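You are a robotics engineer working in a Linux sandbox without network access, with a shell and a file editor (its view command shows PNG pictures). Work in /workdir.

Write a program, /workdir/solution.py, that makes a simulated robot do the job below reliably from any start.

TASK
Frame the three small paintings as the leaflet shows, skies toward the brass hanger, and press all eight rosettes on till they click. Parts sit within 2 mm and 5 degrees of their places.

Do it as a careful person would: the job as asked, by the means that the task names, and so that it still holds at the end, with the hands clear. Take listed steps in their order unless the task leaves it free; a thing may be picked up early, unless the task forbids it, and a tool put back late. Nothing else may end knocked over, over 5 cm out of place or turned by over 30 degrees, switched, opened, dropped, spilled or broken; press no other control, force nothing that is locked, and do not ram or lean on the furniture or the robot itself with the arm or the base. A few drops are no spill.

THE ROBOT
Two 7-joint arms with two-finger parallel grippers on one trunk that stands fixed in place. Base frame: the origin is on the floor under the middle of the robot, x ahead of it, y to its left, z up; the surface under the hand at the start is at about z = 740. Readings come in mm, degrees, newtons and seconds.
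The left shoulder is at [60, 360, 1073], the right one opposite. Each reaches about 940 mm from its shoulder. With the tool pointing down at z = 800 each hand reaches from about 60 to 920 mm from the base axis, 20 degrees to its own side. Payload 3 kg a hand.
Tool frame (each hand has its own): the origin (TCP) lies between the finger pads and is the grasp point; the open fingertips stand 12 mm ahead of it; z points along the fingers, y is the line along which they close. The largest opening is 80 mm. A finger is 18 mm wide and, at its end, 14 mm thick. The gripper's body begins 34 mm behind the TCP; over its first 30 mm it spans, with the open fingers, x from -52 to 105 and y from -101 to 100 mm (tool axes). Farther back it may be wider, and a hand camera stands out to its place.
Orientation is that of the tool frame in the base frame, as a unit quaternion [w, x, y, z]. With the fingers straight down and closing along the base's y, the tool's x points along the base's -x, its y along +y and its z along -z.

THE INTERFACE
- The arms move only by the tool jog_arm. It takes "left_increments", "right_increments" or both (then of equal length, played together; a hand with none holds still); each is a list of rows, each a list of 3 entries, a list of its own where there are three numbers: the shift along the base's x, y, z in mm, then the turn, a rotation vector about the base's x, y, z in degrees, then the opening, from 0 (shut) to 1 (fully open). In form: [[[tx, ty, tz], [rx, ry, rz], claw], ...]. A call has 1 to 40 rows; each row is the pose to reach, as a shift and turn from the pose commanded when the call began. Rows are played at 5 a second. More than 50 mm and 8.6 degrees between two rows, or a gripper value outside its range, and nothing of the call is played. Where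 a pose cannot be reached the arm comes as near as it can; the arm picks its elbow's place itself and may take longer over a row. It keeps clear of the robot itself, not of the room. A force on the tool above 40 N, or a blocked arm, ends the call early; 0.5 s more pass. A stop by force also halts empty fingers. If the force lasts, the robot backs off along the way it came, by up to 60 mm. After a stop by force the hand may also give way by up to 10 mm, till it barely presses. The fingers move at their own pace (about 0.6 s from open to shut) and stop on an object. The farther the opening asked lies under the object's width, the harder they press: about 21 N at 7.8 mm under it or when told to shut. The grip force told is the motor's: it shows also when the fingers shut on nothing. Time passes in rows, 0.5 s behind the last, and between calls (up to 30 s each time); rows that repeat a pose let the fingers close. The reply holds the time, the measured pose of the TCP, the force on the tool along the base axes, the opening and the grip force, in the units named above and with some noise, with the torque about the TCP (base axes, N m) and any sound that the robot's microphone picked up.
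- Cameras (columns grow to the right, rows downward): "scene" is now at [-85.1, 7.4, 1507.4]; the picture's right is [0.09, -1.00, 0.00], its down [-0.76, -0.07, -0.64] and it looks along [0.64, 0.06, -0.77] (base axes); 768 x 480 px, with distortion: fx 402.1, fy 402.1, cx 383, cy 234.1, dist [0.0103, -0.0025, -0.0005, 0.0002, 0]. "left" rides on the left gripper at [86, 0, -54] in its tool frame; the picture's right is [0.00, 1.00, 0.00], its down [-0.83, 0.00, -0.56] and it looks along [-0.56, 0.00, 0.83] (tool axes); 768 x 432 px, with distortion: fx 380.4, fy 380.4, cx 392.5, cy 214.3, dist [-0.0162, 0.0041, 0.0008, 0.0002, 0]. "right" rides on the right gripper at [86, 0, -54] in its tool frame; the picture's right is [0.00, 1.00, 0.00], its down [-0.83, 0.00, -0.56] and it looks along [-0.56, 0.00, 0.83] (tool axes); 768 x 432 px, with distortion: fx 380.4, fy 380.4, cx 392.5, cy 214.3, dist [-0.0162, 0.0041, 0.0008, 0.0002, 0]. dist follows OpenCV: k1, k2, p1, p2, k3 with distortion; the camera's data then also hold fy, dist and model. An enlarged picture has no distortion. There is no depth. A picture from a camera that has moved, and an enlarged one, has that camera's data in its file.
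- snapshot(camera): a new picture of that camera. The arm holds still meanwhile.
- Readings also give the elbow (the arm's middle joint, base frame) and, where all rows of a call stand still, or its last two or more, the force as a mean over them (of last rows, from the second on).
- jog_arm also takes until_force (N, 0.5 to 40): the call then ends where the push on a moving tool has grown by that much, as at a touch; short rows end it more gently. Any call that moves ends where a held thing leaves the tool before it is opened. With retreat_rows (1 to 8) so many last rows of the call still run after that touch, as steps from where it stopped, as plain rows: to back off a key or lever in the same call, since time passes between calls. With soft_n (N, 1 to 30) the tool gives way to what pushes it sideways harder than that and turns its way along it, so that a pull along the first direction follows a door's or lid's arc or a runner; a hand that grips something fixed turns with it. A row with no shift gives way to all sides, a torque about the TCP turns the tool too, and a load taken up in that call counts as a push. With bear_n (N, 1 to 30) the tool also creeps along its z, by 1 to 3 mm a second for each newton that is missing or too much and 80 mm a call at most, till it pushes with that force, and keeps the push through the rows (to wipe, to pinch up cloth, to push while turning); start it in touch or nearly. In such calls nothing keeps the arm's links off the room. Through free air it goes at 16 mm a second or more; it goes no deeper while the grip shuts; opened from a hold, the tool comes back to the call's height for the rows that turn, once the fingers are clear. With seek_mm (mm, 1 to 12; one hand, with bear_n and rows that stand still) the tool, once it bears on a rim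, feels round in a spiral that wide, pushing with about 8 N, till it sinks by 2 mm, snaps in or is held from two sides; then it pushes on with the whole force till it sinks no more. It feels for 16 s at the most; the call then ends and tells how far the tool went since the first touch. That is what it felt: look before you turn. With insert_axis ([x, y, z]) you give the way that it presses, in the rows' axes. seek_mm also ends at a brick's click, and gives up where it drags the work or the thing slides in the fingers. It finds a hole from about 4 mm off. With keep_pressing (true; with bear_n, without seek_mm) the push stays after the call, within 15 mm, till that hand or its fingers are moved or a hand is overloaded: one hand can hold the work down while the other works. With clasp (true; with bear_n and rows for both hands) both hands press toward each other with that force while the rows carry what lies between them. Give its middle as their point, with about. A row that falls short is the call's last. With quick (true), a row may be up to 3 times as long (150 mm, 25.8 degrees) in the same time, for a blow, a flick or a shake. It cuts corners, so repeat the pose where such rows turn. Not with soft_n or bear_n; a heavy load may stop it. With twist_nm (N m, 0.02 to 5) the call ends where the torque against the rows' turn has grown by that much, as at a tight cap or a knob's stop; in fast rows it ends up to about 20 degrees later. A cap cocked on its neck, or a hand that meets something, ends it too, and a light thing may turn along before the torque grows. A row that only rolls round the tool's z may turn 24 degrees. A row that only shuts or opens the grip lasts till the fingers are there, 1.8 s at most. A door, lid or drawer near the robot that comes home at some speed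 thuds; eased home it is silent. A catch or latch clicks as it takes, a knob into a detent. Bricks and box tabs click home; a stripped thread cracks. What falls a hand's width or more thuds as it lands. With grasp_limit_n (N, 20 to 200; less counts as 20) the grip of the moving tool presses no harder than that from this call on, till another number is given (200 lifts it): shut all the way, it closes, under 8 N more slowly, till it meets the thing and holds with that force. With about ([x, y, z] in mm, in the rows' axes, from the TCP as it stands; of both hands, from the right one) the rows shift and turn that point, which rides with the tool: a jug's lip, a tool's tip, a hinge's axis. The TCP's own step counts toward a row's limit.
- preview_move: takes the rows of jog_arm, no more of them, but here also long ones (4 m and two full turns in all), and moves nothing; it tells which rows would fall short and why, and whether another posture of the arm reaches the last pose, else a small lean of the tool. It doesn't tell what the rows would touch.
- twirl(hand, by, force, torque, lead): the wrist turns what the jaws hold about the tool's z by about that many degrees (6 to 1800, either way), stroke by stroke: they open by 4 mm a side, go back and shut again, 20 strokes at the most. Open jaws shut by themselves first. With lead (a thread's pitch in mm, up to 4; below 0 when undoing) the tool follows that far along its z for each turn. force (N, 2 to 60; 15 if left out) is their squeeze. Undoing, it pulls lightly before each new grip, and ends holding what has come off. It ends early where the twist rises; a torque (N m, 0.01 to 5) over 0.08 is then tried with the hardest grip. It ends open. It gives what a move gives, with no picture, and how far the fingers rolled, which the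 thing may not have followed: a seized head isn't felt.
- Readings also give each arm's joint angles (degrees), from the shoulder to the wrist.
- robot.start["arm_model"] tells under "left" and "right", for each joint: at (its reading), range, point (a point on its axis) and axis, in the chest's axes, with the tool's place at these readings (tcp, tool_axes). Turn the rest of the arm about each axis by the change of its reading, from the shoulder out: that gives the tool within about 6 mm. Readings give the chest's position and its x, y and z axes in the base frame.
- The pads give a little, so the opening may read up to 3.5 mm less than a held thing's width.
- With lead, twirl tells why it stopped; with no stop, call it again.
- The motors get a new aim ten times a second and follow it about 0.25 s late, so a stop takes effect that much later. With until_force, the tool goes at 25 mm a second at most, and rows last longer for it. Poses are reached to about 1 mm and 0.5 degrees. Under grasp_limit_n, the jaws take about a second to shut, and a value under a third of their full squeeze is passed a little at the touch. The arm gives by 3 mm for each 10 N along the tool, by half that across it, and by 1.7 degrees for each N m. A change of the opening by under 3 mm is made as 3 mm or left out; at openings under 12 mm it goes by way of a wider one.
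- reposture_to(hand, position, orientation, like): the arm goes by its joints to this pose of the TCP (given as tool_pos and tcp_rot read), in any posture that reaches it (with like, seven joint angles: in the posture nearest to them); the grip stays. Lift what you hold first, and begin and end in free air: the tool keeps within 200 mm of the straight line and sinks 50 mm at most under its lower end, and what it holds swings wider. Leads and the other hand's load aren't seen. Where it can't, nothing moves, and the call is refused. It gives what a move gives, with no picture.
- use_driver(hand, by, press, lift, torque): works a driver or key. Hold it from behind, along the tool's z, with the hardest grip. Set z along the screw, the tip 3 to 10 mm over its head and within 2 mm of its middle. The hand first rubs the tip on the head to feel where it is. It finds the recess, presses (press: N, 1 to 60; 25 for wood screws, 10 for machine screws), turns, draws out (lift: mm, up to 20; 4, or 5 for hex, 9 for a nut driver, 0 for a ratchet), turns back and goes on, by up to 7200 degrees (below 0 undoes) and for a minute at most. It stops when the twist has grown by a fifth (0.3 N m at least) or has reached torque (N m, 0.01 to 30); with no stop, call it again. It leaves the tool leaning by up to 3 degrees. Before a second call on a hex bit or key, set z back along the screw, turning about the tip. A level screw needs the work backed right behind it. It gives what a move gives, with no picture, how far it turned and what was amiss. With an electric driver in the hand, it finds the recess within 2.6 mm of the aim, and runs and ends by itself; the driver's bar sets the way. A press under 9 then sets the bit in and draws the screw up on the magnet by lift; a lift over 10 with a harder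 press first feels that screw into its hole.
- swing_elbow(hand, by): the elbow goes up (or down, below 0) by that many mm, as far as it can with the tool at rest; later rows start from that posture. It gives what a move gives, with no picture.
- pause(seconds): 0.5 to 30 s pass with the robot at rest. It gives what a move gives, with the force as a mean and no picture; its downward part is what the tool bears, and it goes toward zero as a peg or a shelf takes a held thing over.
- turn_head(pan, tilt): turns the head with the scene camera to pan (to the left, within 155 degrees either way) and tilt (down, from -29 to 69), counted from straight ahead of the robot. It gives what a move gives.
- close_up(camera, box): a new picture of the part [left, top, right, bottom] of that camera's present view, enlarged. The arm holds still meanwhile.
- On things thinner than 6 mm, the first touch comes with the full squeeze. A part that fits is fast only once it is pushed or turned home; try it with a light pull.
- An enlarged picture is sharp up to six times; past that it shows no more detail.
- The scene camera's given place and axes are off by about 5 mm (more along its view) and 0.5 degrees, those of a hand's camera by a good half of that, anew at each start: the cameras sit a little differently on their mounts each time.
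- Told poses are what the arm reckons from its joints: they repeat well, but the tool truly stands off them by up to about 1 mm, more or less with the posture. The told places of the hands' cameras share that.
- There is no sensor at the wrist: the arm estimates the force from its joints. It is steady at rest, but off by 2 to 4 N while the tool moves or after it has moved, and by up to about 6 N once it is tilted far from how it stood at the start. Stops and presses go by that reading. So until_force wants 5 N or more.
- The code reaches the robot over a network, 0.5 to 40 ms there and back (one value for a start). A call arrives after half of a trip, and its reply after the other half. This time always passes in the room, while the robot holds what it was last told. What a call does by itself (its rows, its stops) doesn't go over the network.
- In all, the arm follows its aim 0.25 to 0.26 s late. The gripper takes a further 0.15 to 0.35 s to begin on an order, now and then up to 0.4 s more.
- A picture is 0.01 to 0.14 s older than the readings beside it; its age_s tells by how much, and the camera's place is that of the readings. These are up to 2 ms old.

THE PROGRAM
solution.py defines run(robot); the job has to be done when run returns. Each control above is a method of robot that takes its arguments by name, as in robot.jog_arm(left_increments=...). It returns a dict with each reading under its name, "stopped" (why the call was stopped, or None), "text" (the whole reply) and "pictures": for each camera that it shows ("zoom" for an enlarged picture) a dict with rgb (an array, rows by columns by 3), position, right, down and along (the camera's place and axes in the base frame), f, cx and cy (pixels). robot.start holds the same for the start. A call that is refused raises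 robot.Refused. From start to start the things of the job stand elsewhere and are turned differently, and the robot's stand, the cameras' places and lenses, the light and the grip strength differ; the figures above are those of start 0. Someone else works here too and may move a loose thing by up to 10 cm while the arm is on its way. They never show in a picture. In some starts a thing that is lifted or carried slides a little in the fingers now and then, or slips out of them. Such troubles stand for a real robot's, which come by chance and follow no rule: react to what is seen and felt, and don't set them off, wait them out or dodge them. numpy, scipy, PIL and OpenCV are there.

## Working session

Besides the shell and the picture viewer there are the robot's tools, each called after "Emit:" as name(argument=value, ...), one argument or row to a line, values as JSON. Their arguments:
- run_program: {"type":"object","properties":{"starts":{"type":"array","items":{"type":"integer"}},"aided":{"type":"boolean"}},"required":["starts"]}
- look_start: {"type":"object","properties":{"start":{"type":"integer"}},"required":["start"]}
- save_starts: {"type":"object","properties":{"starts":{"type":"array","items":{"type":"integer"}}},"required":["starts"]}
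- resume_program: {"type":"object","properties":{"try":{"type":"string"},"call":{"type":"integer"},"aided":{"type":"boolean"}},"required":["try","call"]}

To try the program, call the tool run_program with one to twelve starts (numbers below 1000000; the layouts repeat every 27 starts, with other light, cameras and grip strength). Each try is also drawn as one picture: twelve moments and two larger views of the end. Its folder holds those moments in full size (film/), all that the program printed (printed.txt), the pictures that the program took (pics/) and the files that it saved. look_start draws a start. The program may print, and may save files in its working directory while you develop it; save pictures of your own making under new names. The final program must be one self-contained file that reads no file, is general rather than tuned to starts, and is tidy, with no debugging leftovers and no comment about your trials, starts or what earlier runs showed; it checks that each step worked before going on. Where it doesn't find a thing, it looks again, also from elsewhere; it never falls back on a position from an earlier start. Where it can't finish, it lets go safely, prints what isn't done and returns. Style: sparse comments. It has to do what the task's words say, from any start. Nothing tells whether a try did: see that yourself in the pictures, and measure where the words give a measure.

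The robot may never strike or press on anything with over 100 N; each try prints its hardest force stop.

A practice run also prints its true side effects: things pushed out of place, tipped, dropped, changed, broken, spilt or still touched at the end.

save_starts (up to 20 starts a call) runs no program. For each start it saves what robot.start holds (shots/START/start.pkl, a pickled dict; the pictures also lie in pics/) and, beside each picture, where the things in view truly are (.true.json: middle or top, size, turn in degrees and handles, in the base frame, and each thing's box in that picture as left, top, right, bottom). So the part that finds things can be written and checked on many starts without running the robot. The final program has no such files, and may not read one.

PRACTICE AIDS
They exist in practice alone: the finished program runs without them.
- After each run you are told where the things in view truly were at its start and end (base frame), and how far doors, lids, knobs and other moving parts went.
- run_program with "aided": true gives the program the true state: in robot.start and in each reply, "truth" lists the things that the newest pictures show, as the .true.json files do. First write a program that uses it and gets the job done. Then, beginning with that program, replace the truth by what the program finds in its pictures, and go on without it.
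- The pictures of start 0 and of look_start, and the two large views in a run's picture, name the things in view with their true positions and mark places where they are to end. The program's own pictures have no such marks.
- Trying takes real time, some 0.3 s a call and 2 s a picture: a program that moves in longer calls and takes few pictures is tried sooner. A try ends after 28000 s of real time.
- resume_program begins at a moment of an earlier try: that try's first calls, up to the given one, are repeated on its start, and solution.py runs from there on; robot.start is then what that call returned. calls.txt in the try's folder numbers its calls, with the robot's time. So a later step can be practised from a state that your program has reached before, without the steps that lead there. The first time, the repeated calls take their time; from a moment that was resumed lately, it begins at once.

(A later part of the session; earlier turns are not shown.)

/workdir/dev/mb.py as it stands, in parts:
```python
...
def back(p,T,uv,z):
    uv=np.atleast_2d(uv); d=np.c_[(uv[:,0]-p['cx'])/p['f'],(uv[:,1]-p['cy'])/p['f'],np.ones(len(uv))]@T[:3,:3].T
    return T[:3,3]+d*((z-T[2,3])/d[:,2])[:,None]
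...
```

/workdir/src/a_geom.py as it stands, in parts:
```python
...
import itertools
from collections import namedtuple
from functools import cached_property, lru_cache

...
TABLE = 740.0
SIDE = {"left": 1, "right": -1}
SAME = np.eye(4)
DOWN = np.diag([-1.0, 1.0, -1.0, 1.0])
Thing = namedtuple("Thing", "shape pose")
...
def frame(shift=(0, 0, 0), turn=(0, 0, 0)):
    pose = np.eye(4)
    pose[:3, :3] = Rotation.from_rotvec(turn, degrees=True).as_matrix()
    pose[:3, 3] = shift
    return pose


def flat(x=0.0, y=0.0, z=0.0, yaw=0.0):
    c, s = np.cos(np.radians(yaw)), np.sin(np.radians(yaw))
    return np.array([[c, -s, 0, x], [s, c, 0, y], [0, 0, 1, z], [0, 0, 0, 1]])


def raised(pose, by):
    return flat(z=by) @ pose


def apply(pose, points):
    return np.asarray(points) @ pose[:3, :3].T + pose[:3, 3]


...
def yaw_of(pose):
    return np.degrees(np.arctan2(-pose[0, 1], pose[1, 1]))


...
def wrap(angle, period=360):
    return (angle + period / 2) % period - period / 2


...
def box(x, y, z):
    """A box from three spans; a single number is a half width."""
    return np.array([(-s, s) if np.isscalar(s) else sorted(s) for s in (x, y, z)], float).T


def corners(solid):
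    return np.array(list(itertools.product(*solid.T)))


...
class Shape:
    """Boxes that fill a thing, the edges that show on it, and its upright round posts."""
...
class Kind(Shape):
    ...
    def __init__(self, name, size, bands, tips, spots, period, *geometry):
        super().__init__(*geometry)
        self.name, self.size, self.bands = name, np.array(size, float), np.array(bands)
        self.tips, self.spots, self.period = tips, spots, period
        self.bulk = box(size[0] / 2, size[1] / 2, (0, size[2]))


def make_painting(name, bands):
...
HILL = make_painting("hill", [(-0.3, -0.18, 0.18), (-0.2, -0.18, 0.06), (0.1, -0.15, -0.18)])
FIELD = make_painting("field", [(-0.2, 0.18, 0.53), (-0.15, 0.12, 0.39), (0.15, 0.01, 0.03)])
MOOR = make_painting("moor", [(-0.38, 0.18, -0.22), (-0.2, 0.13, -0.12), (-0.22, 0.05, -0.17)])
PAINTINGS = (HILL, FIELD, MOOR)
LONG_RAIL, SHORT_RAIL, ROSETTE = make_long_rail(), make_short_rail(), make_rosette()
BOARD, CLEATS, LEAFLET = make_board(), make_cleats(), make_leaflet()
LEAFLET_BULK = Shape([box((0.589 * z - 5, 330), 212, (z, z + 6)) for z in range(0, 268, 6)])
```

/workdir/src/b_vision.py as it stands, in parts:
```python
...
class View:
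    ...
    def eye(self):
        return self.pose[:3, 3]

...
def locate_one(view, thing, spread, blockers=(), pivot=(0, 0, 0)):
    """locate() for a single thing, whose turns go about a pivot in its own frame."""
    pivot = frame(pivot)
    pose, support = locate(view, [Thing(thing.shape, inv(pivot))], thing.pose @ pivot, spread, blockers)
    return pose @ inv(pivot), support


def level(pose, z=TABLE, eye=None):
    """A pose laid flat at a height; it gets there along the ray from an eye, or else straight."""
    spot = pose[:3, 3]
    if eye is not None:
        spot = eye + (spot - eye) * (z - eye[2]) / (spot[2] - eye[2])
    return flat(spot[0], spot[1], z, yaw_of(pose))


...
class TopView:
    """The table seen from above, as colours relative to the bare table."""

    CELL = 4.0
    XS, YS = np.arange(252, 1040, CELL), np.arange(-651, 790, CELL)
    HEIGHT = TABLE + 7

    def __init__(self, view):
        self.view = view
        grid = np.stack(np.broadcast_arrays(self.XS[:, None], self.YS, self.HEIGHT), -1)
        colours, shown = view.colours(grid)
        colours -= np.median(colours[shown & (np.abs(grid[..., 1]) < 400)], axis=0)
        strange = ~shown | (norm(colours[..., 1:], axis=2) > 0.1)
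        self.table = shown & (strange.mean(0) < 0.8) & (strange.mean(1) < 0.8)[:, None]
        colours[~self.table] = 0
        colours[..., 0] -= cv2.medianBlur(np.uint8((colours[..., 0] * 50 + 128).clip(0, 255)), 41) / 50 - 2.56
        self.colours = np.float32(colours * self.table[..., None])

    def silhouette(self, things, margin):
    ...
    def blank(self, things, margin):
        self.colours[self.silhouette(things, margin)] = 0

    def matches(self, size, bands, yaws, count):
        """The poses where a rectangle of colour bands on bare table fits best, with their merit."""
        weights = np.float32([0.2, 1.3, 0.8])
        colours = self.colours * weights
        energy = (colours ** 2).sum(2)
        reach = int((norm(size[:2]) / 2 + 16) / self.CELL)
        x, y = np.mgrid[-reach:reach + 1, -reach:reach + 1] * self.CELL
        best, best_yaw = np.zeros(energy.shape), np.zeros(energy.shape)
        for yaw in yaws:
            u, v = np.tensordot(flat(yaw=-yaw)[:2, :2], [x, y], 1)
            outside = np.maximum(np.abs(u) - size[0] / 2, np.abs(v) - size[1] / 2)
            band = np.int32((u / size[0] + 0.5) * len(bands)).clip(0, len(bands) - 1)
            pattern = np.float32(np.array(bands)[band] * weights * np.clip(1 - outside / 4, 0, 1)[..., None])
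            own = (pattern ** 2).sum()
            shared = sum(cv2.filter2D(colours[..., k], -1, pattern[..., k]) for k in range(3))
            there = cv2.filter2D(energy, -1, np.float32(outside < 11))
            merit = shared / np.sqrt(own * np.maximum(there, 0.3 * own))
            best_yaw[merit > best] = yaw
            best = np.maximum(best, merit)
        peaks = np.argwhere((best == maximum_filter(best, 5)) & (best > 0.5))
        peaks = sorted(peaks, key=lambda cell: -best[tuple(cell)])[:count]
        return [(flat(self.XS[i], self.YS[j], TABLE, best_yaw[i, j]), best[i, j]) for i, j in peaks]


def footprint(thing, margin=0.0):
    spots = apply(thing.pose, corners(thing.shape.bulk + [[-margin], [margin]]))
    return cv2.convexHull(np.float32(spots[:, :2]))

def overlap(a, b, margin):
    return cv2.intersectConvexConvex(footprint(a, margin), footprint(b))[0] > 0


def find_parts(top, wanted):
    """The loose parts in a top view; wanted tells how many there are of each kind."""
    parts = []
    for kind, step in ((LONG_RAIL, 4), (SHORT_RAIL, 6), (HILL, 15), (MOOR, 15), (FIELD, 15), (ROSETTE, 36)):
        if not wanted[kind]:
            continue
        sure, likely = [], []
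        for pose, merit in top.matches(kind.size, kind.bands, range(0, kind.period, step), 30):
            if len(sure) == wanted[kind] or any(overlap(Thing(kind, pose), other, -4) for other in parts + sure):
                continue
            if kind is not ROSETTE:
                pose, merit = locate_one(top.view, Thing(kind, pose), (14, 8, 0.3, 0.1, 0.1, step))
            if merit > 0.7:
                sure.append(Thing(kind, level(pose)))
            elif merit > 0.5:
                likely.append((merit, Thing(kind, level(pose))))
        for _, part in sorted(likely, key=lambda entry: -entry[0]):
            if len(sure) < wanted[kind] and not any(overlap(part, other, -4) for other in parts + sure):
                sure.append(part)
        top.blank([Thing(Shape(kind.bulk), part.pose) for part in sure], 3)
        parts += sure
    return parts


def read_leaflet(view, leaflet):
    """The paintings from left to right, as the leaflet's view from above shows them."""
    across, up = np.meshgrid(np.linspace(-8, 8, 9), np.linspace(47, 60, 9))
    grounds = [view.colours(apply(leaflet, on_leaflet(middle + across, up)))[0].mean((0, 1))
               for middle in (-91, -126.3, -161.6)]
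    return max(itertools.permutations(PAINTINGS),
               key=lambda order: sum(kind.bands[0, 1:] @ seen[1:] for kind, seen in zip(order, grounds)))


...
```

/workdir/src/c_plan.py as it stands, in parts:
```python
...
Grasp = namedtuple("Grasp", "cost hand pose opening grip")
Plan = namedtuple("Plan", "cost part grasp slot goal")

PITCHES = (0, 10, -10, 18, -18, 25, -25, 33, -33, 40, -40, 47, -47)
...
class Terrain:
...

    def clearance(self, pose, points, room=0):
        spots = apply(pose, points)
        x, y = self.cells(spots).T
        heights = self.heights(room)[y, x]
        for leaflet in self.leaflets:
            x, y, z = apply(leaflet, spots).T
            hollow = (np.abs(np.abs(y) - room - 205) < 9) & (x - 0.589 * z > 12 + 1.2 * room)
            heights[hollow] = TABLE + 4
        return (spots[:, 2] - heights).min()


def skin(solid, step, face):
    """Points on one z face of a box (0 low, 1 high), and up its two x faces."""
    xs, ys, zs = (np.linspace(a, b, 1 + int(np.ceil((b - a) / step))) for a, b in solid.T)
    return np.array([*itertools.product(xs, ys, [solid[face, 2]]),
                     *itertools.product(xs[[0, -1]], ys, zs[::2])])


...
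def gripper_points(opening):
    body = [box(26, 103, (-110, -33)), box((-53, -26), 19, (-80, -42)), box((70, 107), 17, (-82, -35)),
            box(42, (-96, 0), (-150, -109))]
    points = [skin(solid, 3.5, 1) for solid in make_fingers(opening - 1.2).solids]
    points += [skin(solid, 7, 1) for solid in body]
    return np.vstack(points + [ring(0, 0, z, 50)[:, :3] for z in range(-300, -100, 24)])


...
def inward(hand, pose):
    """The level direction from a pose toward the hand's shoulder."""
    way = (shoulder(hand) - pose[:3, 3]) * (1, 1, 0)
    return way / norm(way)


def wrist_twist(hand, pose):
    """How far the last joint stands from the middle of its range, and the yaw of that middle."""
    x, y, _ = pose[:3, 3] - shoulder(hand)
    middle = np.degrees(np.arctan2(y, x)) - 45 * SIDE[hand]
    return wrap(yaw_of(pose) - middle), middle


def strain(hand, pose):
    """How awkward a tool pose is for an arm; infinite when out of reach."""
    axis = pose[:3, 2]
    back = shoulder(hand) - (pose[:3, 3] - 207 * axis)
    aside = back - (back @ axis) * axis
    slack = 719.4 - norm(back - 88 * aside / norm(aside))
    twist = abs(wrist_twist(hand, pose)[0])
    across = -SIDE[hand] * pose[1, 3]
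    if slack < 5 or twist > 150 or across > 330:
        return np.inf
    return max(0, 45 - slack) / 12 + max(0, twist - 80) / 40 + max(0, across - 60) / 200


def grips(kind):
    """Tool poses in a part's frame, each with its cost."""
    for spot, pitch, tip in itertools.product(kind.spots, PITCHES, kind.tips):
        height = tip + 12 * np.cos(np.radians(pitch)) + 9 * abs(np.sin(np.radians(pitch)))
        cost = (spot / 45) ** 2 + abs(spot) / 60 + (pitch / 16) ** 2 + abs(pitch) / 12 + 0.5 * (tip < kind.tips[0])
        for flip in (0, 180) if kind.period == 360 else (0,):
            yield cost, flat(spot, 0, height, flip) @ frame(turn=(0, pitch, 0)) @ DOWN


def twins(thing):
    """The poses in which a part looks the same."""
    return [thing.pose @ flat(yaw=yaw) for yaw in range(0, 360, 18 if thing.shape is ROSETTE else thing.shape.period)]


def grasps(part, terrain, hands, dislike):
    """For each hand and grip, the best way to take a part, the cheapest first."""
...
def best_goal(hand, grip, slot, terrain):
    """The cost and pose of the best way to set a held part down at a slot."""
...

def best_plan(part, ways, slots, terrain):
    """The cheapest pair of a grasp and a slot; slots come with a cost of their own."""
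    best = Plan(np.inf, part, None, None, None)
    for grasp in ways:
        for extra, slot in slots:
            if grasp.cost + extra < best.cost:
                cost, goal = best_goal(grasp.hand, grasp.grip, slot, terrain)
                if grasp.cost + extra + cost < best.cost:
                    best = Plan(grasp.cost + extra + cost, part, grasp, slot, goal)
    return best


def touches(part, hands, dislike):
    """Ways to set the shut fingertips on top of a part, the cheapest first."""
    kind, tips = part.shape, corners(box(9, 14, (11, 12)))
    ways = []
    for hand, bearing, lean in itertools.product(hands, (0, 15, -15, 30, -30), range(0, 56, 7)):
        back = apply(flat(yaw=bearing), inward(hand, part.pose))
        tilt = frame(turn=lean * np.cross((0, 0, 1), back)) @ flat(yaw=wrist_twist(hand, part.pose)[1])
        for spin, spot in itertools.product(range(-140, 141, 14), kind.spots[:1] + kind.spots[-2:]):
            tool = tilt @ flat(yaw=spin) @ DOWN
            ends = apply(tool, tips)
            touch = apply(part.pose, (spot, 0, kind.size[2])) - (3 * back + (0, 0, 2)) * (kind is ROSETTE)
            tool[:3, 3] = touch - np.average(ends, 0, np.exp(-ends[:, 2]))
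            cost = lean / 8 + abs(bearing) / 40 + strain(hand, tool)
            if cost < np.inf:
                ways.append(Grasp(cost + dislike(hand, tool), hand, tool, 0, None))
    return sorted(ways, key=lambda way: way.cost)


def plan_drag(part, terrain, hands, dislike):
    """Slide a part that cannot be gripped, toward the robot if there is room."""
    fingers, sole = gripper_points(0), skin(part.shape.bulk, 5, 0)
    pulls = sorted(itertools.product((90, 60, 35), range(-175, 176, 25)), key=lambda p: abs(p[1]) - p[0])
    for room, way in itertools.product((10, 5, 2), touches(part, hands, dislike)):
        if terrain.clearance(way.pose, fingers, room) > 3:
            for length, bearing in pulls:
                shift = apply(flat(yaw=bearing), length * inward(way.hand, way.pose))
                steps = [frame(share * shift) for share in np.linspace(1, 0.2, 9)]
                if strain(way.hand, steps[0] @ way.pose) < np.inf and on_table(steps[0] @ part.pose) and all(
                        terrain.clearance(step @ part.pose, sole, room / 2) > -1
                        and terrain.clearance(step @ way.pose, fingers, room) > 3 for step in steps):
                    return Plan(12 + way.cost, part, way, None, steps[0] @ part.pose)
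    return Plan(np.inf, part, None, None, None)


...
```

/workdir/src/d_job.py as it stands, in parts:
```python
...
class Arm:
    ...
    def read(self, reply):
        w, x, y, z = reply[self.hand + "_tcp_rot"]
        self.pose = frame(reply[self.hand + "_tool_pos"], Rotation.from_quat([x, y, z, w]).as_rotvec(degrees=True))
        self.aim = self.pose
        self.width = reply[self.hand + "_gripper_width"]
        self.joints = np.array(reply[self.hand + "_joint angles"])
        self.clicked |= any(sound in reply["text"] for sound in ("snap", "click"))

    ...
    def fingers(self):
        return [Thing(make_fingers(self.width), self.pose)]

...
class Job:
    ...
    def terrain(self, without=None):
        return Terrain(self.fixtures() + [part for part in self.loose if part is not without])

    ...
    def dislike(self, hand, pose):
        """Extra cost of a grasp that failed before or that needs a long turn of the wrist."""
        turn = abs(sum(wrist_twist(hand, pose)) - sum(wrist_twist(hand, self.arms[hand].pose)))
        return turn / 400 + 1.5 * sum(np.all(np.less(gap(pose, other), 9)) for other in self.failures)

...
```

View /workdir/tmp/a.png

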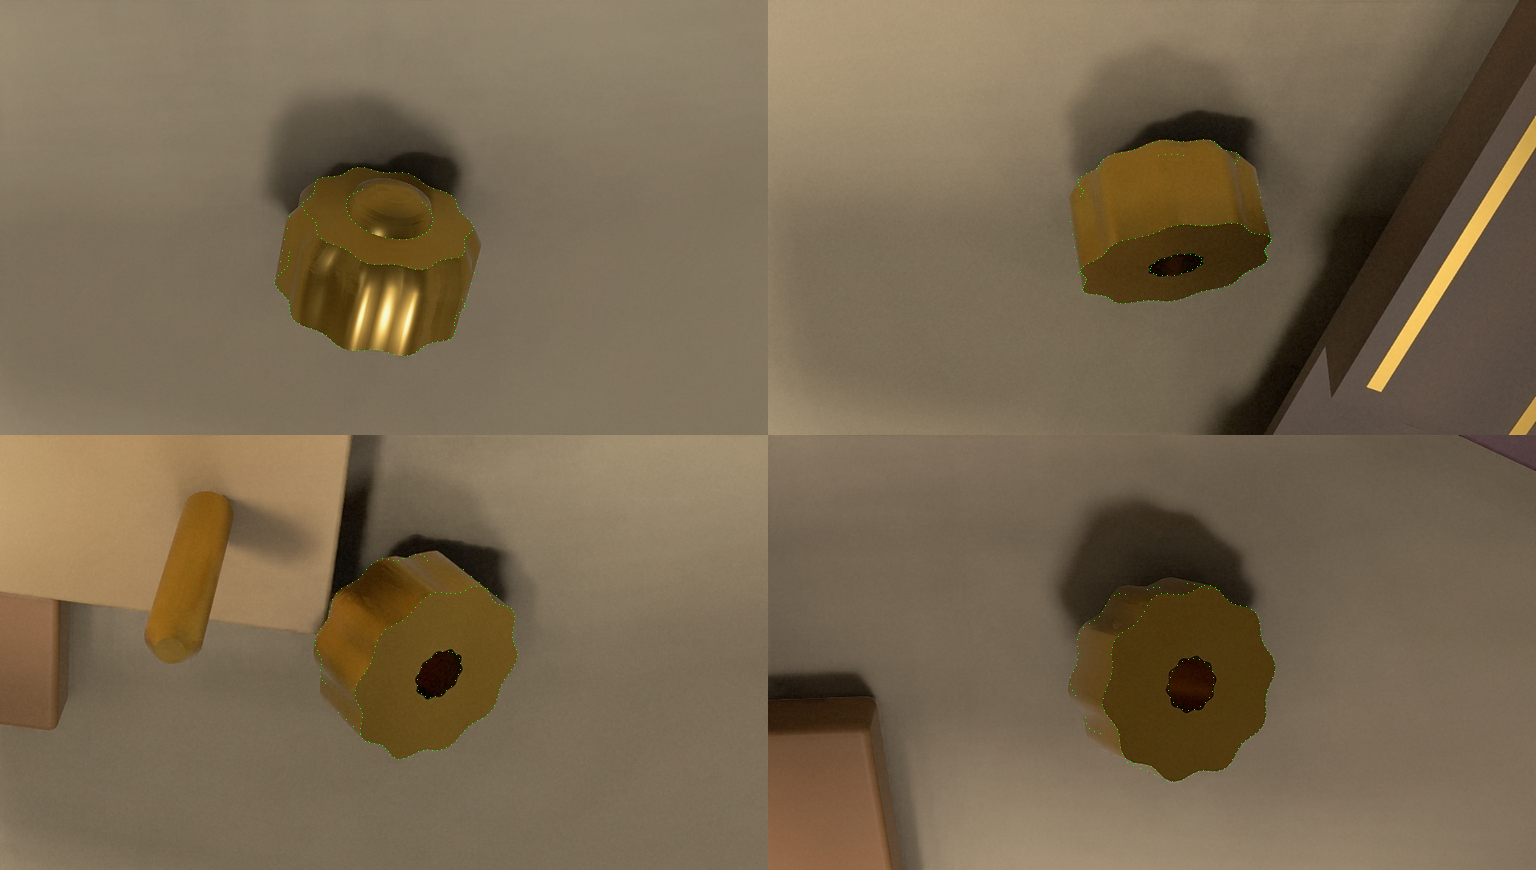

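```bash
cd /workdir; cp -r src tmp/src_016; python3 - <<'E'
import re
def sub(path, old, new, count=1):
    s=open(path).read()
    assert s.count(old)>=1, (path, old)
    open(path,'w').write(s.replace(old,new,count))
A,B,C='src/a_geom.py','src/b_vision.py','src/c_plan.py'
sub(A,'from collections import namedtuple\n','from collections import Counter, namedtuple\nfrom contextlib import suppress\n')
sub(A,'''        self.bulk = box(size[0] / 2, size[1] / 2, (0, size[2]))
''','''        self.bulk = box(size[0] / 2, size[1] / 2, (0, size[2]))
        self.hull = np.vstack([corners(solid) for solid in self.solids])
''')
sub(A,'''BOARD, CLEATS, LEAFLET =''','''RAILS = (LONG_RAIL, SHORT_RAIL)
BOARD, CLEATS, LEAFLET =''')
s=open(A).read().rstrip()+'''


def middle(part):
    return apply(part.pose, (0, 0, part.shape.size[2] / 2))


def heading(part):
    return np.degrees(np.arctan2(part.pose[1, 0], part.pose[0, 0]))


def lowest(part):
    return apply(part.pose, part.shape.hull)[:, 2].min()


def foot_height(part):
    """The height of the highest corner of a part's foot."""
    return apply(part.pose, corners(part.shape.bulk)[::2])[:, 2].max()


def lies_flat(part):
    return foot_height(part) < TABLE + 0.1


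def tipping(part):
    """By how much a rosette has tipped over, or a rail about its length."""
    x, y, z = part.pose[2, :3]
    return 0 if part.shape in PAINTINGS else np.degrees(np.arctan2(np.hypot(x * (part.shape is ROSETTE), y), z))


def is_tipped(part):
    return tipping(part) > 15


def same_place(a, b):
    turn = 0 if a.shape is ROSETTE else wrap(heading(a) - heading(b), a.shape.period)
    return a.shape is b.shape and norm(middle(a) - middle(b)) < 13 and abs(turn) < 5


'''
open(A,'w').write(s)

sub(B,'''def level(pose, z=TABLE, eye=None):
    """A pose laid flat at a height; it gets there along the ray from an eye, or else straight."""
    spot = pose[:3, 3]
    if eye is not None:
        spot = eye + (spot - eye) * (z - eye[2]) / (spot[2] - eye[2])
    return flat(spot[0], spot[1], z, yaw_of(pose))
''','''def locate_fallen(view, part, blockers):
    """Fits of a part about its middle, one for each way in which it may have come to rest."""
    kind, pivot = part.shape, (0, 0, part.shape.size[2] / 2)
    if kind is ROSETTE:
        spread = (12, 12, 12, 14, 18, 19)
        rests = [SAME] + [flat(yaw=yaw) @ frame(turn=(lean, 0, 0))
                          for lean in (30, 87, 145) for yaw in range(0, 360, 40)]
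    elif kind in RAILS:
        spread = (20, 12, 12, 16, 6, 6)
        rests = [frame(turn=(0, slope, 0)) @ frame(turn=(roll, 0, 0))
                 for slope in (0, 8, -8) for roll in (0, 57, -57, 90, -90, 180)]
    else:
        spread = (13, 13, 8, 9, 9, 12)
        rests = [frame(turn=(x, y, 0)) for x in (0, 18, -18) for y in (0, 15, -15)]
    start = flat(*middle(part), heading(part))
    return [locate_one(view, Thing(kind, start @ rest @ inv(frame(pivot))), spread, blockers, pivot)
            for rest in rests]


def along_ray(eye, point, z):
    """The shift that takes a point to a height without changing where an eye sees it."""
    return frame((point - eye) * (z - point[2]) / (point[2] - eye[2]))


def level(pose, z=TABLE):
    return flat(pose[0, 3], pose[1, 3], z, yaw_of(pose))


def settle(part, eye):
    """A measured part, put right on the table where it nearly touches it."""
    if lowest(part) < TABLE + 4:
        part = Thing(part.shape, along_ray(eye, middle(part), middle(part)[2] + TABLE - lowest(part)) @ part.pose)
    if foot_height(part) < TABLE + 4.5:
        part = Thing(part.shape, level(part.pose))
    return part
''')
sub(B,'''    HEIGHT = TABLE + 7

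''','''    HEIGHT = TABLE + 7
    WEIGHTS = np.float32([0.2, 1.3, 0.8])

''')
sub(B,'''        self.colours = np.float32(colours * self.table[..., None])
''','''        self.seen = np.float32(colours * self.table[..., None])
        self.colours = self.seen.copy()
''')
sub(B,'''    def matches(self, size, bands, yaws, count):
        """The poses where a rectangle of colour bands on bare table fits best, with their merit."""
        weights = np.float32([0.2, 1.3, 0.8])
        colours = self.colours * weights
''','''    def keep_changes(self, before):
        changed = norm(cv2.blur(self.seen - before.seen, (3, 3)) * self.WEIGHTS, axis=2) > 0.06
        self.colours = self.seen * changed[..., None]

    def matches(self, size, bands, yaws, count):
        """The poses where a rectangle of colour bands on bare table fits best, with their merit."""
        colours = self.colours * self.WEIGHTS
''')
sub(B,'np.array(bands)[band] * weights *','np.array(bands)[band] * self.WEIGHTS *')
sub(B,'(best > 0.5))','(best > 0.4))')
sub(B,'''        return [(flat(self.XS[i], self.YS[j], TABLE, best_yaw[i, j]), best[i, j]) for i, j in peaks]
''','''        return [(flat(self.XS[i], self.YS[j], TABLE, best_yaw[i, j]), best[i, j]) for i, j in peaks]

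    def hints(self, kind, count):
        step = 36 if kind is ROSETTE else round(1100 / kind.size[0])
        return self.matches(kind.size, kind.bands, range(0, kind.period, step), count)
''')
s=open(B).read()
a=s.index('def find_parts'); b=s.index('def read_leaflet')
s=s[:a]+'''def find_parts(top, wanted):
    """The loose parts that a top view shows clearly; wanted tells how many there are of each kind."""
    parts = []
    for kind in (LONG_RAIL, SHORT_RAIL, HILL, MOOR, FIELD, ROSETTE):
        found = []
        for pose, merit in top.hints(kind, 30) if wanted[kind] else ():
            if len(found) == wanted[kind] or any(overlap(Thing(kind, pose), other, -4) for other in parts + found):
                continue
            if kind is not ROSETTE and merit > 0.5:
                pose, merit = locate_one(top.view, Thing(kind, pose), (14, 8, 0.3, 0.1, 0.1, 1100 / kind.size[0]))
            if merit > 0.7:
                found.append(Thing(kind, level(pose)))
        top.blank([Thing(Shape(kind.bulk), part.pose) for part in found], 3)
        parts += found
    return parts


'''+s[b:]
open(B,'w').write(s)

# ---- planning
sub(C,'''Plan = namedtuple("Plan", "cost part grasp slot goal")
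''','''Plan = namedtuple("Plan", "cost act part grasp slot goal", defaults=[None] * 5)
Hold = namedtuple("Hold", "size tips spots period")
NO_PLAN = Plan(np.inf)
''')
sub(C,'''    def clearance(self, pose, points, room=0):
        spots''','''    def gaps(self, pose, points, room=0):
        spots''')
sub(C,'''        return (spots[:, 2] - heights).min()
''','''        return spots[:, 2] - heights

    def clearance(self, pose, points, room=0):
        return self.gaps(pose, points, room).min()

    def bears(self, part):
        """Whether a part could lie here: not sunk into anything, and not in mid-air."""
        core = skin(part.shape.bulk * (0.7, 0.7, 0.5), 3, 1)
        return (np.median(self.gaps(part.pose, core)) > 0
                and self.clearance(part.pose, skin(part.shape.bulk, 3, 0), 3) < part.shape.size[2] * is_tipped(part) + 5)
''')
sub(C,'''    slack = 719.4 - norm(back - 88 * aside / norm(aside))
    twist = abs(wrist_twist(hand, pose)[0])
    across = -SIDE[hand] * pose[1, 3]
    if slack < 5 or twist > 150 or across > 330:
        return np.inf
    return max(0, 45 - slack) / 12 + max(0, twist - 80) / 40 + max(0, across - 60) / 200
''','''    reach = norm(back - 88 * aside / norm(aside))
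    twist = abs(wrist_twist(hand, pose)[0])
    across = -SIDE[hand] * pose[1, 3]
    if not 150 < reach < 714.4 or twist > 150 or across > 330:
        return np.inf
    forearm = np.arcsin(back[2] / norm(back)) + np.arccos((reach ** 2 + 47600) / (786 * reach)) + 0.21
    bend = np.degrees(np.arctan2(-axis[2], -axis @ inward(hand, pose)) % (2 * np.pi) - forearm)
    return (max(0, reach - 674.4) / 12 + max(0, twist - 80) / 40 + max(0, across - 60) / 200
            + (max(0, -5 - bend) / 8) ** 2)


def vantage(hand, point, height, turn):
    """A tool pose from which the hand's camera sees a point, drawn back until the arm reaches it."""
    above = raised(flat(*point), height) @ DOWN
    pose = above @ flat(yaw=-wrist_twist(hand, above)[1] - turn * SIDE[hand]) @ flat(0.6 * (height - 75))
    return min((frame(back * inward(hand, above)) @ pose for back in range(0, 300, 15)),
               key=lambda pose: max(strain(hand, pose), 2.5))
''')
sub(C,'0.5 * (tip < kind.tips[0])','0.5 * kind.tips.index(tip)')
s=open(C).read()
a=s.index('def best_plan'); b=s.index('def touches')
s=s[:a]+'''def best_plan(act, part, ways, slots, terrain):
    """The cheapest pair of a grasp and a slot; slots come with a cost of their own."""
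    best = NO_PLAN
    for grasp in ways:
        for extra, slot in slots:
            if grasp.cost + extra < best.cost:
                cost, goal = best_goal(grasp.hand, grasp.grip, slot, terrain)
                if grasp.cost + extra + cost < best.cost:
                    best = Plan(grasp.cost + extra + cost, act, part, grasp, slot, goal)
    return best


def cheapest(plans):
    return min(plans, key=lambda plan: plan.cost, default=NO_PLAN)


def tipped_grasps(part, spots, terrain, hands, dislike):
    """Ways to take a tipped part from above: a rail across, a rosette best along the axis it tipped about."""
    kind, ways = part.shape, []
    x, y, _ = part.pose[:3, 2 if kind is ROSETTE else 0]
    for skew in (0, 25, -25, 50, -50, 90) if kind is ROSETTE else (0,):
        pose = flat(*middle(part), np.degrees(np.arctan2(y, x)) + skew)
        if kind is not ROSETTE:
            pose = pose @ frame(turn=(0, -np.degrees(np.arcsin(part.pose[2, 0])), 0))
        across = apply(inv(pose) @ part.pose, kind.hull)[:, 1]
        hold = Hold((0, max(20, np.ceil(np.ptp(across))), 0), (-9.5, -7, -4), spots, 360)
        pose = pose @ flat(y=(across.min() + across.max()) / 2)
        ways += [way._replace(cost=way.cost + abs(skew) / 4, grip=inv(part.pose) @ pose @ way.grip)
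                 for way in grasps(Thing(hold, pose), terrain, hands, dislike)]
    return sorted(ways, key=lambda way: way.cost)


def plan_turn(part, ways, spots, terrain):
    """Set a tipped part on a free spot, turned as far toward upright as the gripper can just over the table."""
    kind, plans = part.shape, []
    for grasp in ways[:16]:
        lying = inv(flat(*middle(part), yaw_of(grasp.pose))) @ part.pose
        pitch, roll = np.degrees(np.arctan2(lying[:2, 2], lying[2, 2]))
        turn = (0, -np.clip(pitch, -57, 57), 0) if kind is ROSETTE else (np.clip(roll, -15, 15), 0, 0)
        points = np.vstack([gripper_points(32), apply(inv(grasp.grip), kind.hull)])
        for cost, pose in ((cost, pose) for cost, spot in spots[:10] for pose in twins(spot)):
            goal = pose @ frame(turn=turn) @ lying
            goal = raised(goal, 2 - terrain.clearance(goal @ grasp.grip, points, 4))
            cost += grasp.cost + strain(grasp.hand, goal @ grasp.grip) + (lowest(Thing(kind, goal)) - TABLE) / 5
            plans.append(Plan(cost, "set_aside", part, grasp, None, goal))
    return cheapest(plans)


def plan_roll(part, terrain, hands, dislike):
    """Push a rail that lies on its side back onto its foot, with the shut fingers."""
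    kind, pose = part.shape, flat(*middle(part)[:2], TABLE, heading(part))
    side = -np.sign(pose[:3, 1] @ part.pose[:3, 2])
    stroke = frame(pose[:3, :3] @ (0, 38 * side, 7))
    landing = skin(box(kind.size[0] / 2, (-8 * side, 30 * side), 0), 4, 0)
    if middle(part)[2] > TABLE + 15 or terrain.clearance(pose, landing) < -1:
        return NO_PLAN
    plans = []
    for hand, (cost, grip) in itertools.product(hands, grips(Hold(None, (19.5,), kind.spots[:3], 360))):
        tool = pose @ flat(y=-27 * side) @ grip
        if min(terrain.clearance(end, gripper_points(0), 10) for end in (tool, stroke @ tool)) > 0.8:
            cost += max(strain(hand, end) for end in (tool, stroke @ tool)) + dislike(hand, tool)
            plans.append(Plan(cost, "roll", part, Grasp(cost, hand, tool, 0, None), None, stroke))
    return cheapest(plans)


def swing(pose, kind, grip):
    """Tool poses that lay a rail, held upside down by one end, over its other end onto a pose."""
    end = -np.sign(grip[0, 3])
    length = abs(grip[0, 3]) + kind.size[0] / 2
    tool = frame(turn=(0, 180, 0)) @ flat(z=-13) @ flat(-grip[0, 3]) @ grip
    tool = flat(yaw=180 * (end < 0)) @ flat(yaw=180) @ tool
    poses = []
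    for angle in np.radians(np.arange(0, 91, 5)):
        joint = (length * np.sin(angle) - kind.size[0] / 2, 0, length * np.cos(angle) + 13 * np.sin(angle))
        poses.append(pose @ frame(joint, (0, 90 - np.degrees(angle), 0)) @ tool)
    return poses


def plan_flip(part, ways, spots, terrain):
    """Stand a rail that lies on its back on end, and lay it over so that it turns in the fingers."""
    plans = []
    for grasp, (cost, spot) in itertools.product(ways[:8], spots):
        for pose in twins(spot):
            tools = swing(pose, part.shape, grasp.grip)[::3]
            if all(terrain.clearance(tool, gripper_points(32), 8) > 2 for tool in tools):
                effort = max(strain(grasp.hand, tool) for tool in tools)
                plans.append(Plan(grasp.cost + cost + effort, "flip", part, grasp, None, pose))
    return cheapest(plans)


'''+s[b:]
s=s.replace('''            touch = apply(part.pose, (spot, 0, kind.size[2])) - (3 * back + (0, 0, 2)) * (kind is ROSETTE)
''','''            touch = apply(part.pose, (spot, 0, kind.size[2] / 2)) + (0, 0, middle(part)[2] - lowest(part))
            touch -= (3 * back + (0, 0, 2)) * (kind is ROSETTE)
''')
s=s.replace('itertools.product((90, 60, 35), range','itertools.product((90, 60, 35, 15), range')
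s=s.replace('''    fingers, sole = gripper_points(0), skin(part.shape.bulk, 5, 0)
''','''    fingers, sole = gripper_points(0), skin(part.shape.bulk * (0.9, 0.9, 1), 5, 0)
    sunk = min(0, terrain.clearance(part.pose, sole)) - 1
''').replace('sole, room / 2) > -1\n','sole, room / 2) > sunk\n')
s=s.replace('''return Plan(12 + way.cost, part, way, None, steps[0] @ part.pose)
    return Plan(np.inf, part, None, None, None)''','''return Plan(12 + way.cost, "drag", part, way, None, steps[0])
    return NO_PLAN''')
open(C,'w').write(s)
E
```

```text
(no output)
```

```bash
cd /workdir && ls && wc -l src/* && cat build.sh exp.sh && cat src/a_geom.py
```

```text
__pycache__
build.sh
dev
exp
exp.sh
pics
runs
shots
solution.py
src
start0
tmp
  279 src/a_geom.py
  327 src/b_vision.py
  319 src/c_plan.py
  523 src/d_job.py
   72 src/z_debug.py
 1520 total
#!/bin/sh
cd /workdir
if [ "$1" = final ]; then cat src/[a-y]_*.py > solution.py; else cat src/[a-z]_*.py > solution.py; fi
python3 -m py_compile solution.py && wc -l solution.py
#!/bin/sh
cd /workdir
cat src/[a-y]_*.py src/z_debug.py "$1" > solution.py
cat >> solution.py <<'F'

def run(robot):
    try: experiment(Spy(robot))
    except Exception: log(traceback.format_exc()); print('EXC', traceback.format_exc()[-300:])
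F
python3 -m py_compile solution.py
"""Assemble the triple picture frame: paintings, long rails, short rails, rosettes.

Lengths are in mm, angles in degrees, poses are 4x4 matrices in the robot's base frame.
"""
import itertools
from collections import Counter, namedtuple
from contextlib import suppress
from functools import cached_property, lru_cache

import cv2
import numpy as np
from numpy.linalg import inv, norm
from scipy.ndimage import maximum_filter, maximum_filter1d
from scipy.optimize import least_squares
from scipy.spatial.transform import Rotation

TABLE = 740.0
SIDE = {"left": 1, "right": -1}
SAME = np.eye(4)
DOWN = np.diag([-1.0, 1.0, -1.0, 1.0])

Thing = namedtuple("Thing", "shape pose")


# ---------------------------------------------------------------- poses

def frame(shift=(0, 0, 0), turn=(0, 0, 0)):
    pose = np.eye(4)
    pose[:3, :3] = Rotation.from_rotvec(turn, degrees=True).as_matrix()
    pose[:3, 3] = shift
    return pose


def flat(x=0.0, y=0.0, z=0.0, yaw=0.0):
    c, s = np.cos(np.radians(yaw)), np.sin(np.radians(yaw))
    return np.array([[c, -s, 0, x], [s, c, 0, y], [0, 0, 1, z], [0, 0, 0, 1]])


def raised(pose, by):
    return flat(z=by) @ pose


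def apply(pose, points):
    return np.asarray(points) @ pose[:3, :3].T + pose[:3, 3]


def turn_of(pose):
    return Rotation.from_matrix(pose[:3, :3]).as_rotvec(degrees=True)


def yaw_of(pose):
    return np.degrees(np.arctan2(-pose[0, 1], pose[1, 1]))


def lean_of(pose):
    return np.degrees(np.arccos(np.clip(pose[2, 2], -1, 1)))


def wrap(angle, period=360):
    return (angle + period / 2) % period - period / 2


def gap(a, b):
    """Distance and angle between two poses."""
    return norm(a[:3, 3] - b[:3, 3]), norm(turn_of(inv(a) @ b))


# ---------------------------------------------------------------- shapes

def box(x, y, z):
    """A box from three spans; a single number is a half width."""
    return np.array([(-s, s) if np.isscalar(s) else sorted(s) for s in (x, y, z)], float).T


def corners(solid):
    return np.array(list(itertools.product(*solid.T)))


def line(a, b):
    a, b = np.array(a, float), np.array(b, float)
    length = norm(b - a)
    count = max(1, round(length / np.clip(length / 12, 1.5, 6)))
    points = a + np.outer((np.arange(count) + 0.5) / count, b - a)
    return np.hstack([points, np.tile((b - a) / length, (count, 1))])


def ring(x, y, z, radius, count=24, wave=0.0):
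    def at(angle):
        r = radius + wave * np.cos(10 * angle)
        return np.c_[x + r * np.cos(angle), y + r * np.sin(angle), np.full(count, z)]
    angle = np.arange(count) * 2 * np.pi / count
    along = at(angle + 0.01) - at(angle - 0.01)
    return np.hstack([at(angle), along / norm(along, axis=1)[:, None]])


def box_edges(solids):
    """Points and directions along the edges of a union of boxes."""
    solids = np.array(solids)
    edges = np.vstack([line(a, b) for solid in solids
                       for a, b in itertools.combinations(corners(solid), 2) if (a != b).sum() == 1])
    edges = np.unique(edges.round(4), axis=0)
    points, along = edges[:, :3], edges[:, 3:]
    filled = 0
    for u, v in itertools.product((-0.05, 0.05), repeat=2):
        probe = (points + 0.01 * along + u * np.roll(along, 1, 1) + v * np.roll(along, 2, 1))[:, None]
        filled = filled + ((probe > solids[:, 0]) & (probe < solids[:, 1])).all(2).any(1)
    return edges[filled % 2 == 1]


def stripes(x0, x1):
    lines = [line((x0, y, 18), (x1, y, 18)) for y in (-9.4, -7.6, 7.6, 9.4)]
    return lines + [line((x, y - 0.9, 18), (x, y + 0.9, 18)) for x in (x0, x1) for y in (-8.5, 8.5)]


class Shape:
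    """Boxes that fill a thing, the edges that show on it, and its upright round posts."""

    def __init__(self, solids, edges=(), posts=()):
        self.solids = np.array(solids).reshape(-1, 2, 3)
        self.edges = np.vstack([np.zeros((0, 6)), *edges])
        self.posts = posts

    def outline(self, eye):
        edges = [self.edges]
        for x, y, radius, z0, z1 in self.posts:
            across = np.array([y - eye[1], eye[0] - x])
            across *= radius / norm(across)
            edges += [line((*foot, z0), (*foot, z1)) for foot in ((x, y) + across, (x, y) - across)]
        return np.vstack(edges)

    def hides(self, points, eye):
        ray = eye - points
        ray = np.where(np.abs(ray) < 1e-6, 1e-6, ray)[:, None]
        a = (self.solids[:, 0] + 0.03 - points[:, None]) / ray
        b = (self.solids[:, 1] - 0.03 - points[:, None]) / ray
        enter, leave = np.minimum(a, b).max(2), np.maximum(a, b).min(2)
        return ((leave > np.maximum(enter, 0)) & (enter < 1)).any(1)


class Kind(Shape):
    """A loose part: x is its length, the fingers close along y, z starts at its foot.

    bands: its colours along x against the table; tips: fingertip heights over its foot, the
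    shallow one first; spots: where along x it can be gripped; period: its symmetry about z.
    """

    def __init__(self, name, size, bands, tips, spots, period, *geometry):
        super().__init__(*geometry)
        self.name, self.size, self.bands = name, np.array(size, float), np.array(bands)
        self.tips, self.spots, self.period = tips, spots, period
        self.bulk = box(size[0] / 2, size[1] / 2, (0, size[2]))
        self.hull = np.vstack([corners(solid) for solid in self.solids])


def make_painting(name, bands):
    solids = [box(41.5, 29, (0, 9))]
    return Kind(name + " painting", (83, 58, 9), bands, (4.2, 1.8), (0, 10, -10, 20, -20, 30, -30),
                360, solids, [box_edges(solids)])


def make_long_rail():
    solids = [box(146.5, 7.5, (0, 6.4)), box(146.5, 12, (6.4, 9))]
    marks = [ring(x, 0, 9, 2.72) for x in (-112.5, -37.5, 37.5, 112.5)]
    for x0, x1 in ((-146.5, -125), (-100, -50), (-25, 25), (50, 100), (125, 146.5)):
        solids.append(box((x0, x1), 12, (9, 18)))
        marks += stripes(max(x0 + 3, -142.8), min(x1 - 3, 142.8))
    spots = (0, 15, -15, 60, -60, 75, -75, 90, -90, 136, -136)
    return Kind("long rail", (293, 24, 18), [WALNUT], (8.5, 3), spots, 180,
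                solids, [box_edges(solids), *marks])


def make_short_rail():
    solids = [box(84, 12, (9, 18))]
    for span in ((-84, -62.5), (-37.5, 37.5), (62.5, 84)):
        solids += [box(span, 12, (6.5, 9)), box(span, 7.7, (0, 6.5))]
    marks = [ring(x, 0, 18, 3.0, 36) for x in (-50, 50)] + stripes(-80.5, 80.5)
    spots = (0, 12, -12, 24, -24, 40, -40, 55, -55, 74, -74)
    return Kind("short rail", (168, 24, 18), [WALNUT], (8.5, 3), spots, 180,
                solids, [box_edges(solids), *marks])


def make_rosette():
    solids = [box(x, y, (0, 8.2)) for x, y in ((9.2, 2), (8.1, 4.7), (6.6, 6.6), (4.7, 8.1), (2, 9.2))]
    solids += [box(5.6, 5.6, (8.2, 10)), box(2.8, 2.8, (10, 12.6))]
    marks = [ring(0, 0, 0, 10.0, 100, 0.45), ring(0, 0, 10.2, 8.67, 80, 0.4), ring(0, 0, 10.7, 4.6, 40),
             ring(0, 0, 0, 2.75, 24)]
    return Kind("rosette", (20, 20, 13.4), [BRASS], (3,), (0,), 36, solids, marks, [(0, 0, 10.2, 0.5, 8)])


def make_board():
    solids = [box(62.8, 125, (0, 6))] + [box((42.35 * s, 62.8 * s), 125, (6, 9)) for s in (-1, 1)]
    for span in ((-125, -104.85), (-45.15, -29.85), (29.85, 45.15), (104.85, 125)):
        solids.append(box(42.35, span, (6, 9)))
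    edges = box_edges(solids)
    marks = [edges[edges[:, 2] > 5]] + [ring(x, y, PIN_TOP, 1.25, 8) for x, y in PINS]
    solids += [box((x - 2, x + 2), (y - 2, y + 2), (9, PIN_TOP - 0.5)) for x, y in PINS]
    return Shape(solids, marks, [(x, y, 2.5, 10, PIN_TOP - 2) for x, y in PINS])


def make_cleats():
    solids = [box((62 * s, 82.5 * s), (49 * t, 101 * t), (0, 7.3)) for s in (-1, 1) for t in (-1, 1)]
    solids += [box(36, (124 * s, 144.5 * s), (0, 7.3)) for s in (-1, 1)]
    return Shape(solids + [box((62, 90), 11.5, (0, 7.3))])


def make_fingers(opening):
    solids = []
    for s in (-1, 1):
        inner = opening / 2 + 0.6
        solids += [box(9.5, (s * inner, s * (inner + 14)), (-7, 12)),
                   box(11, (s * (inner + 3), s * (inner + 21)), (-16, -7)),
                   box(12, (s * (inner + 5), s * (inner + 28)), (-34, -16))]
    return Shape(solids)


def on_leaflet(across, up):
    across, up = np.broadcast_arrays(across, up)
    return np.stack([0.5075 * up, across, 3 + 0.8616 * up], -1)


def make_leaflet():
    lines = [((-210, v), (210, v)) for v in (0, 299)] + [((u, 0), (u, 299)) for u in (-210, 210)]
    lines += [((-201, v), (201, v)) for v in (6.5, 138, 269)]
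    lines += [((u, 6.5), (u, 269)) for u in (-201, 100.5, 201)]
    lines += [((u, 138), (u, 269)) for u in (0, -100.5)] + [((-50.5, 6.5), (-50.5, 138))]
    return Shape([], [line(on_leaflet(*a), on_leaflet(*b)) for a, b in lines])


PINS = [(x, y) for y in (112.5, 37.5, -37.5, -112.5) for x in (50, -50)]
PIN_TOP = 34.5

# Colours are log ratios to the table: brightness, red over green, green over blue.
WALNUT, BRASS, PINE = (-0.85, 0.24, 0.06), (-0.5, 0.17, 0.5), (0.0, 0.11, 0.17)
HILL = make_painting("hill", [(-0.3, -0.18, 0.18), (-0.2, -0.18, 0.06), (0.1, -0.15, -0.18)])
FIELD = make_painting("field", [(-0.2, 0.18, 0.53), (-0.15, 0.12, 0.39), (0.15, 0.01, 0.03)])
MOOR = make_painting("moor", [(-0.38, 0.18, -0.22), (-0.2, 0.13, -0.12), (-0.22, 0.05, -0.17)])
PAINTINGS = (HILL, FIELD, MOOR)
LONG_RAIL, SHORT_RAIL, ROSETTE = make_long_rail(), make_short_rail(), make_rosette()
RAILS = (LONG_RAIL, SHORT_RAIL)
BOARD, CLEATS, LEAFLET = make_board(), make_cleats(), make_leaflet()
LEAFLET_BULK = Shape([box((0.589 * z - 5, 330), 212, (z, z + 6)) for z in range(0, 268, 6)])


def middle(part):
    return apply(part.pose, (0, 0, part.shape.size[2] / 2))


def heading(part):
    return np.degrees(np.arctan2(part.pose[1, 0], part.pose[0, 0]))


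def lowest(part):
    return apply(part.pose, part.shape.hull)[:, 2].min()


def foot_height(part):
    """The height of the highest corner of a part's foot."""
    return apply(part.pose, corners(part.shape.bulk)[::2])[:, 2].max()


def lies_flat(part):
    return foot_height(part) < TABLE + 0.1


def tipping(part):
    """By how much a rosette has tipped over, or a rail about its length."""
    x, y, z = part.pose[2, :3]
    return 0 if part.shape in PAINTINGS else np.degrees(np.arctan2(np.hypot(x * (part.shape is ROSETTE), y), z))


def is_tipped(part):
    return tipping(part) > 15


def same_place(a, b):
    turn = 0 if a.shape is ROSETTE else wrap(heading(a) - heading(b), a.shape.period)
    return a.shape is b.shape and norm(middle(a) - middle(b)) < 13 and abs(turn) < 5
```

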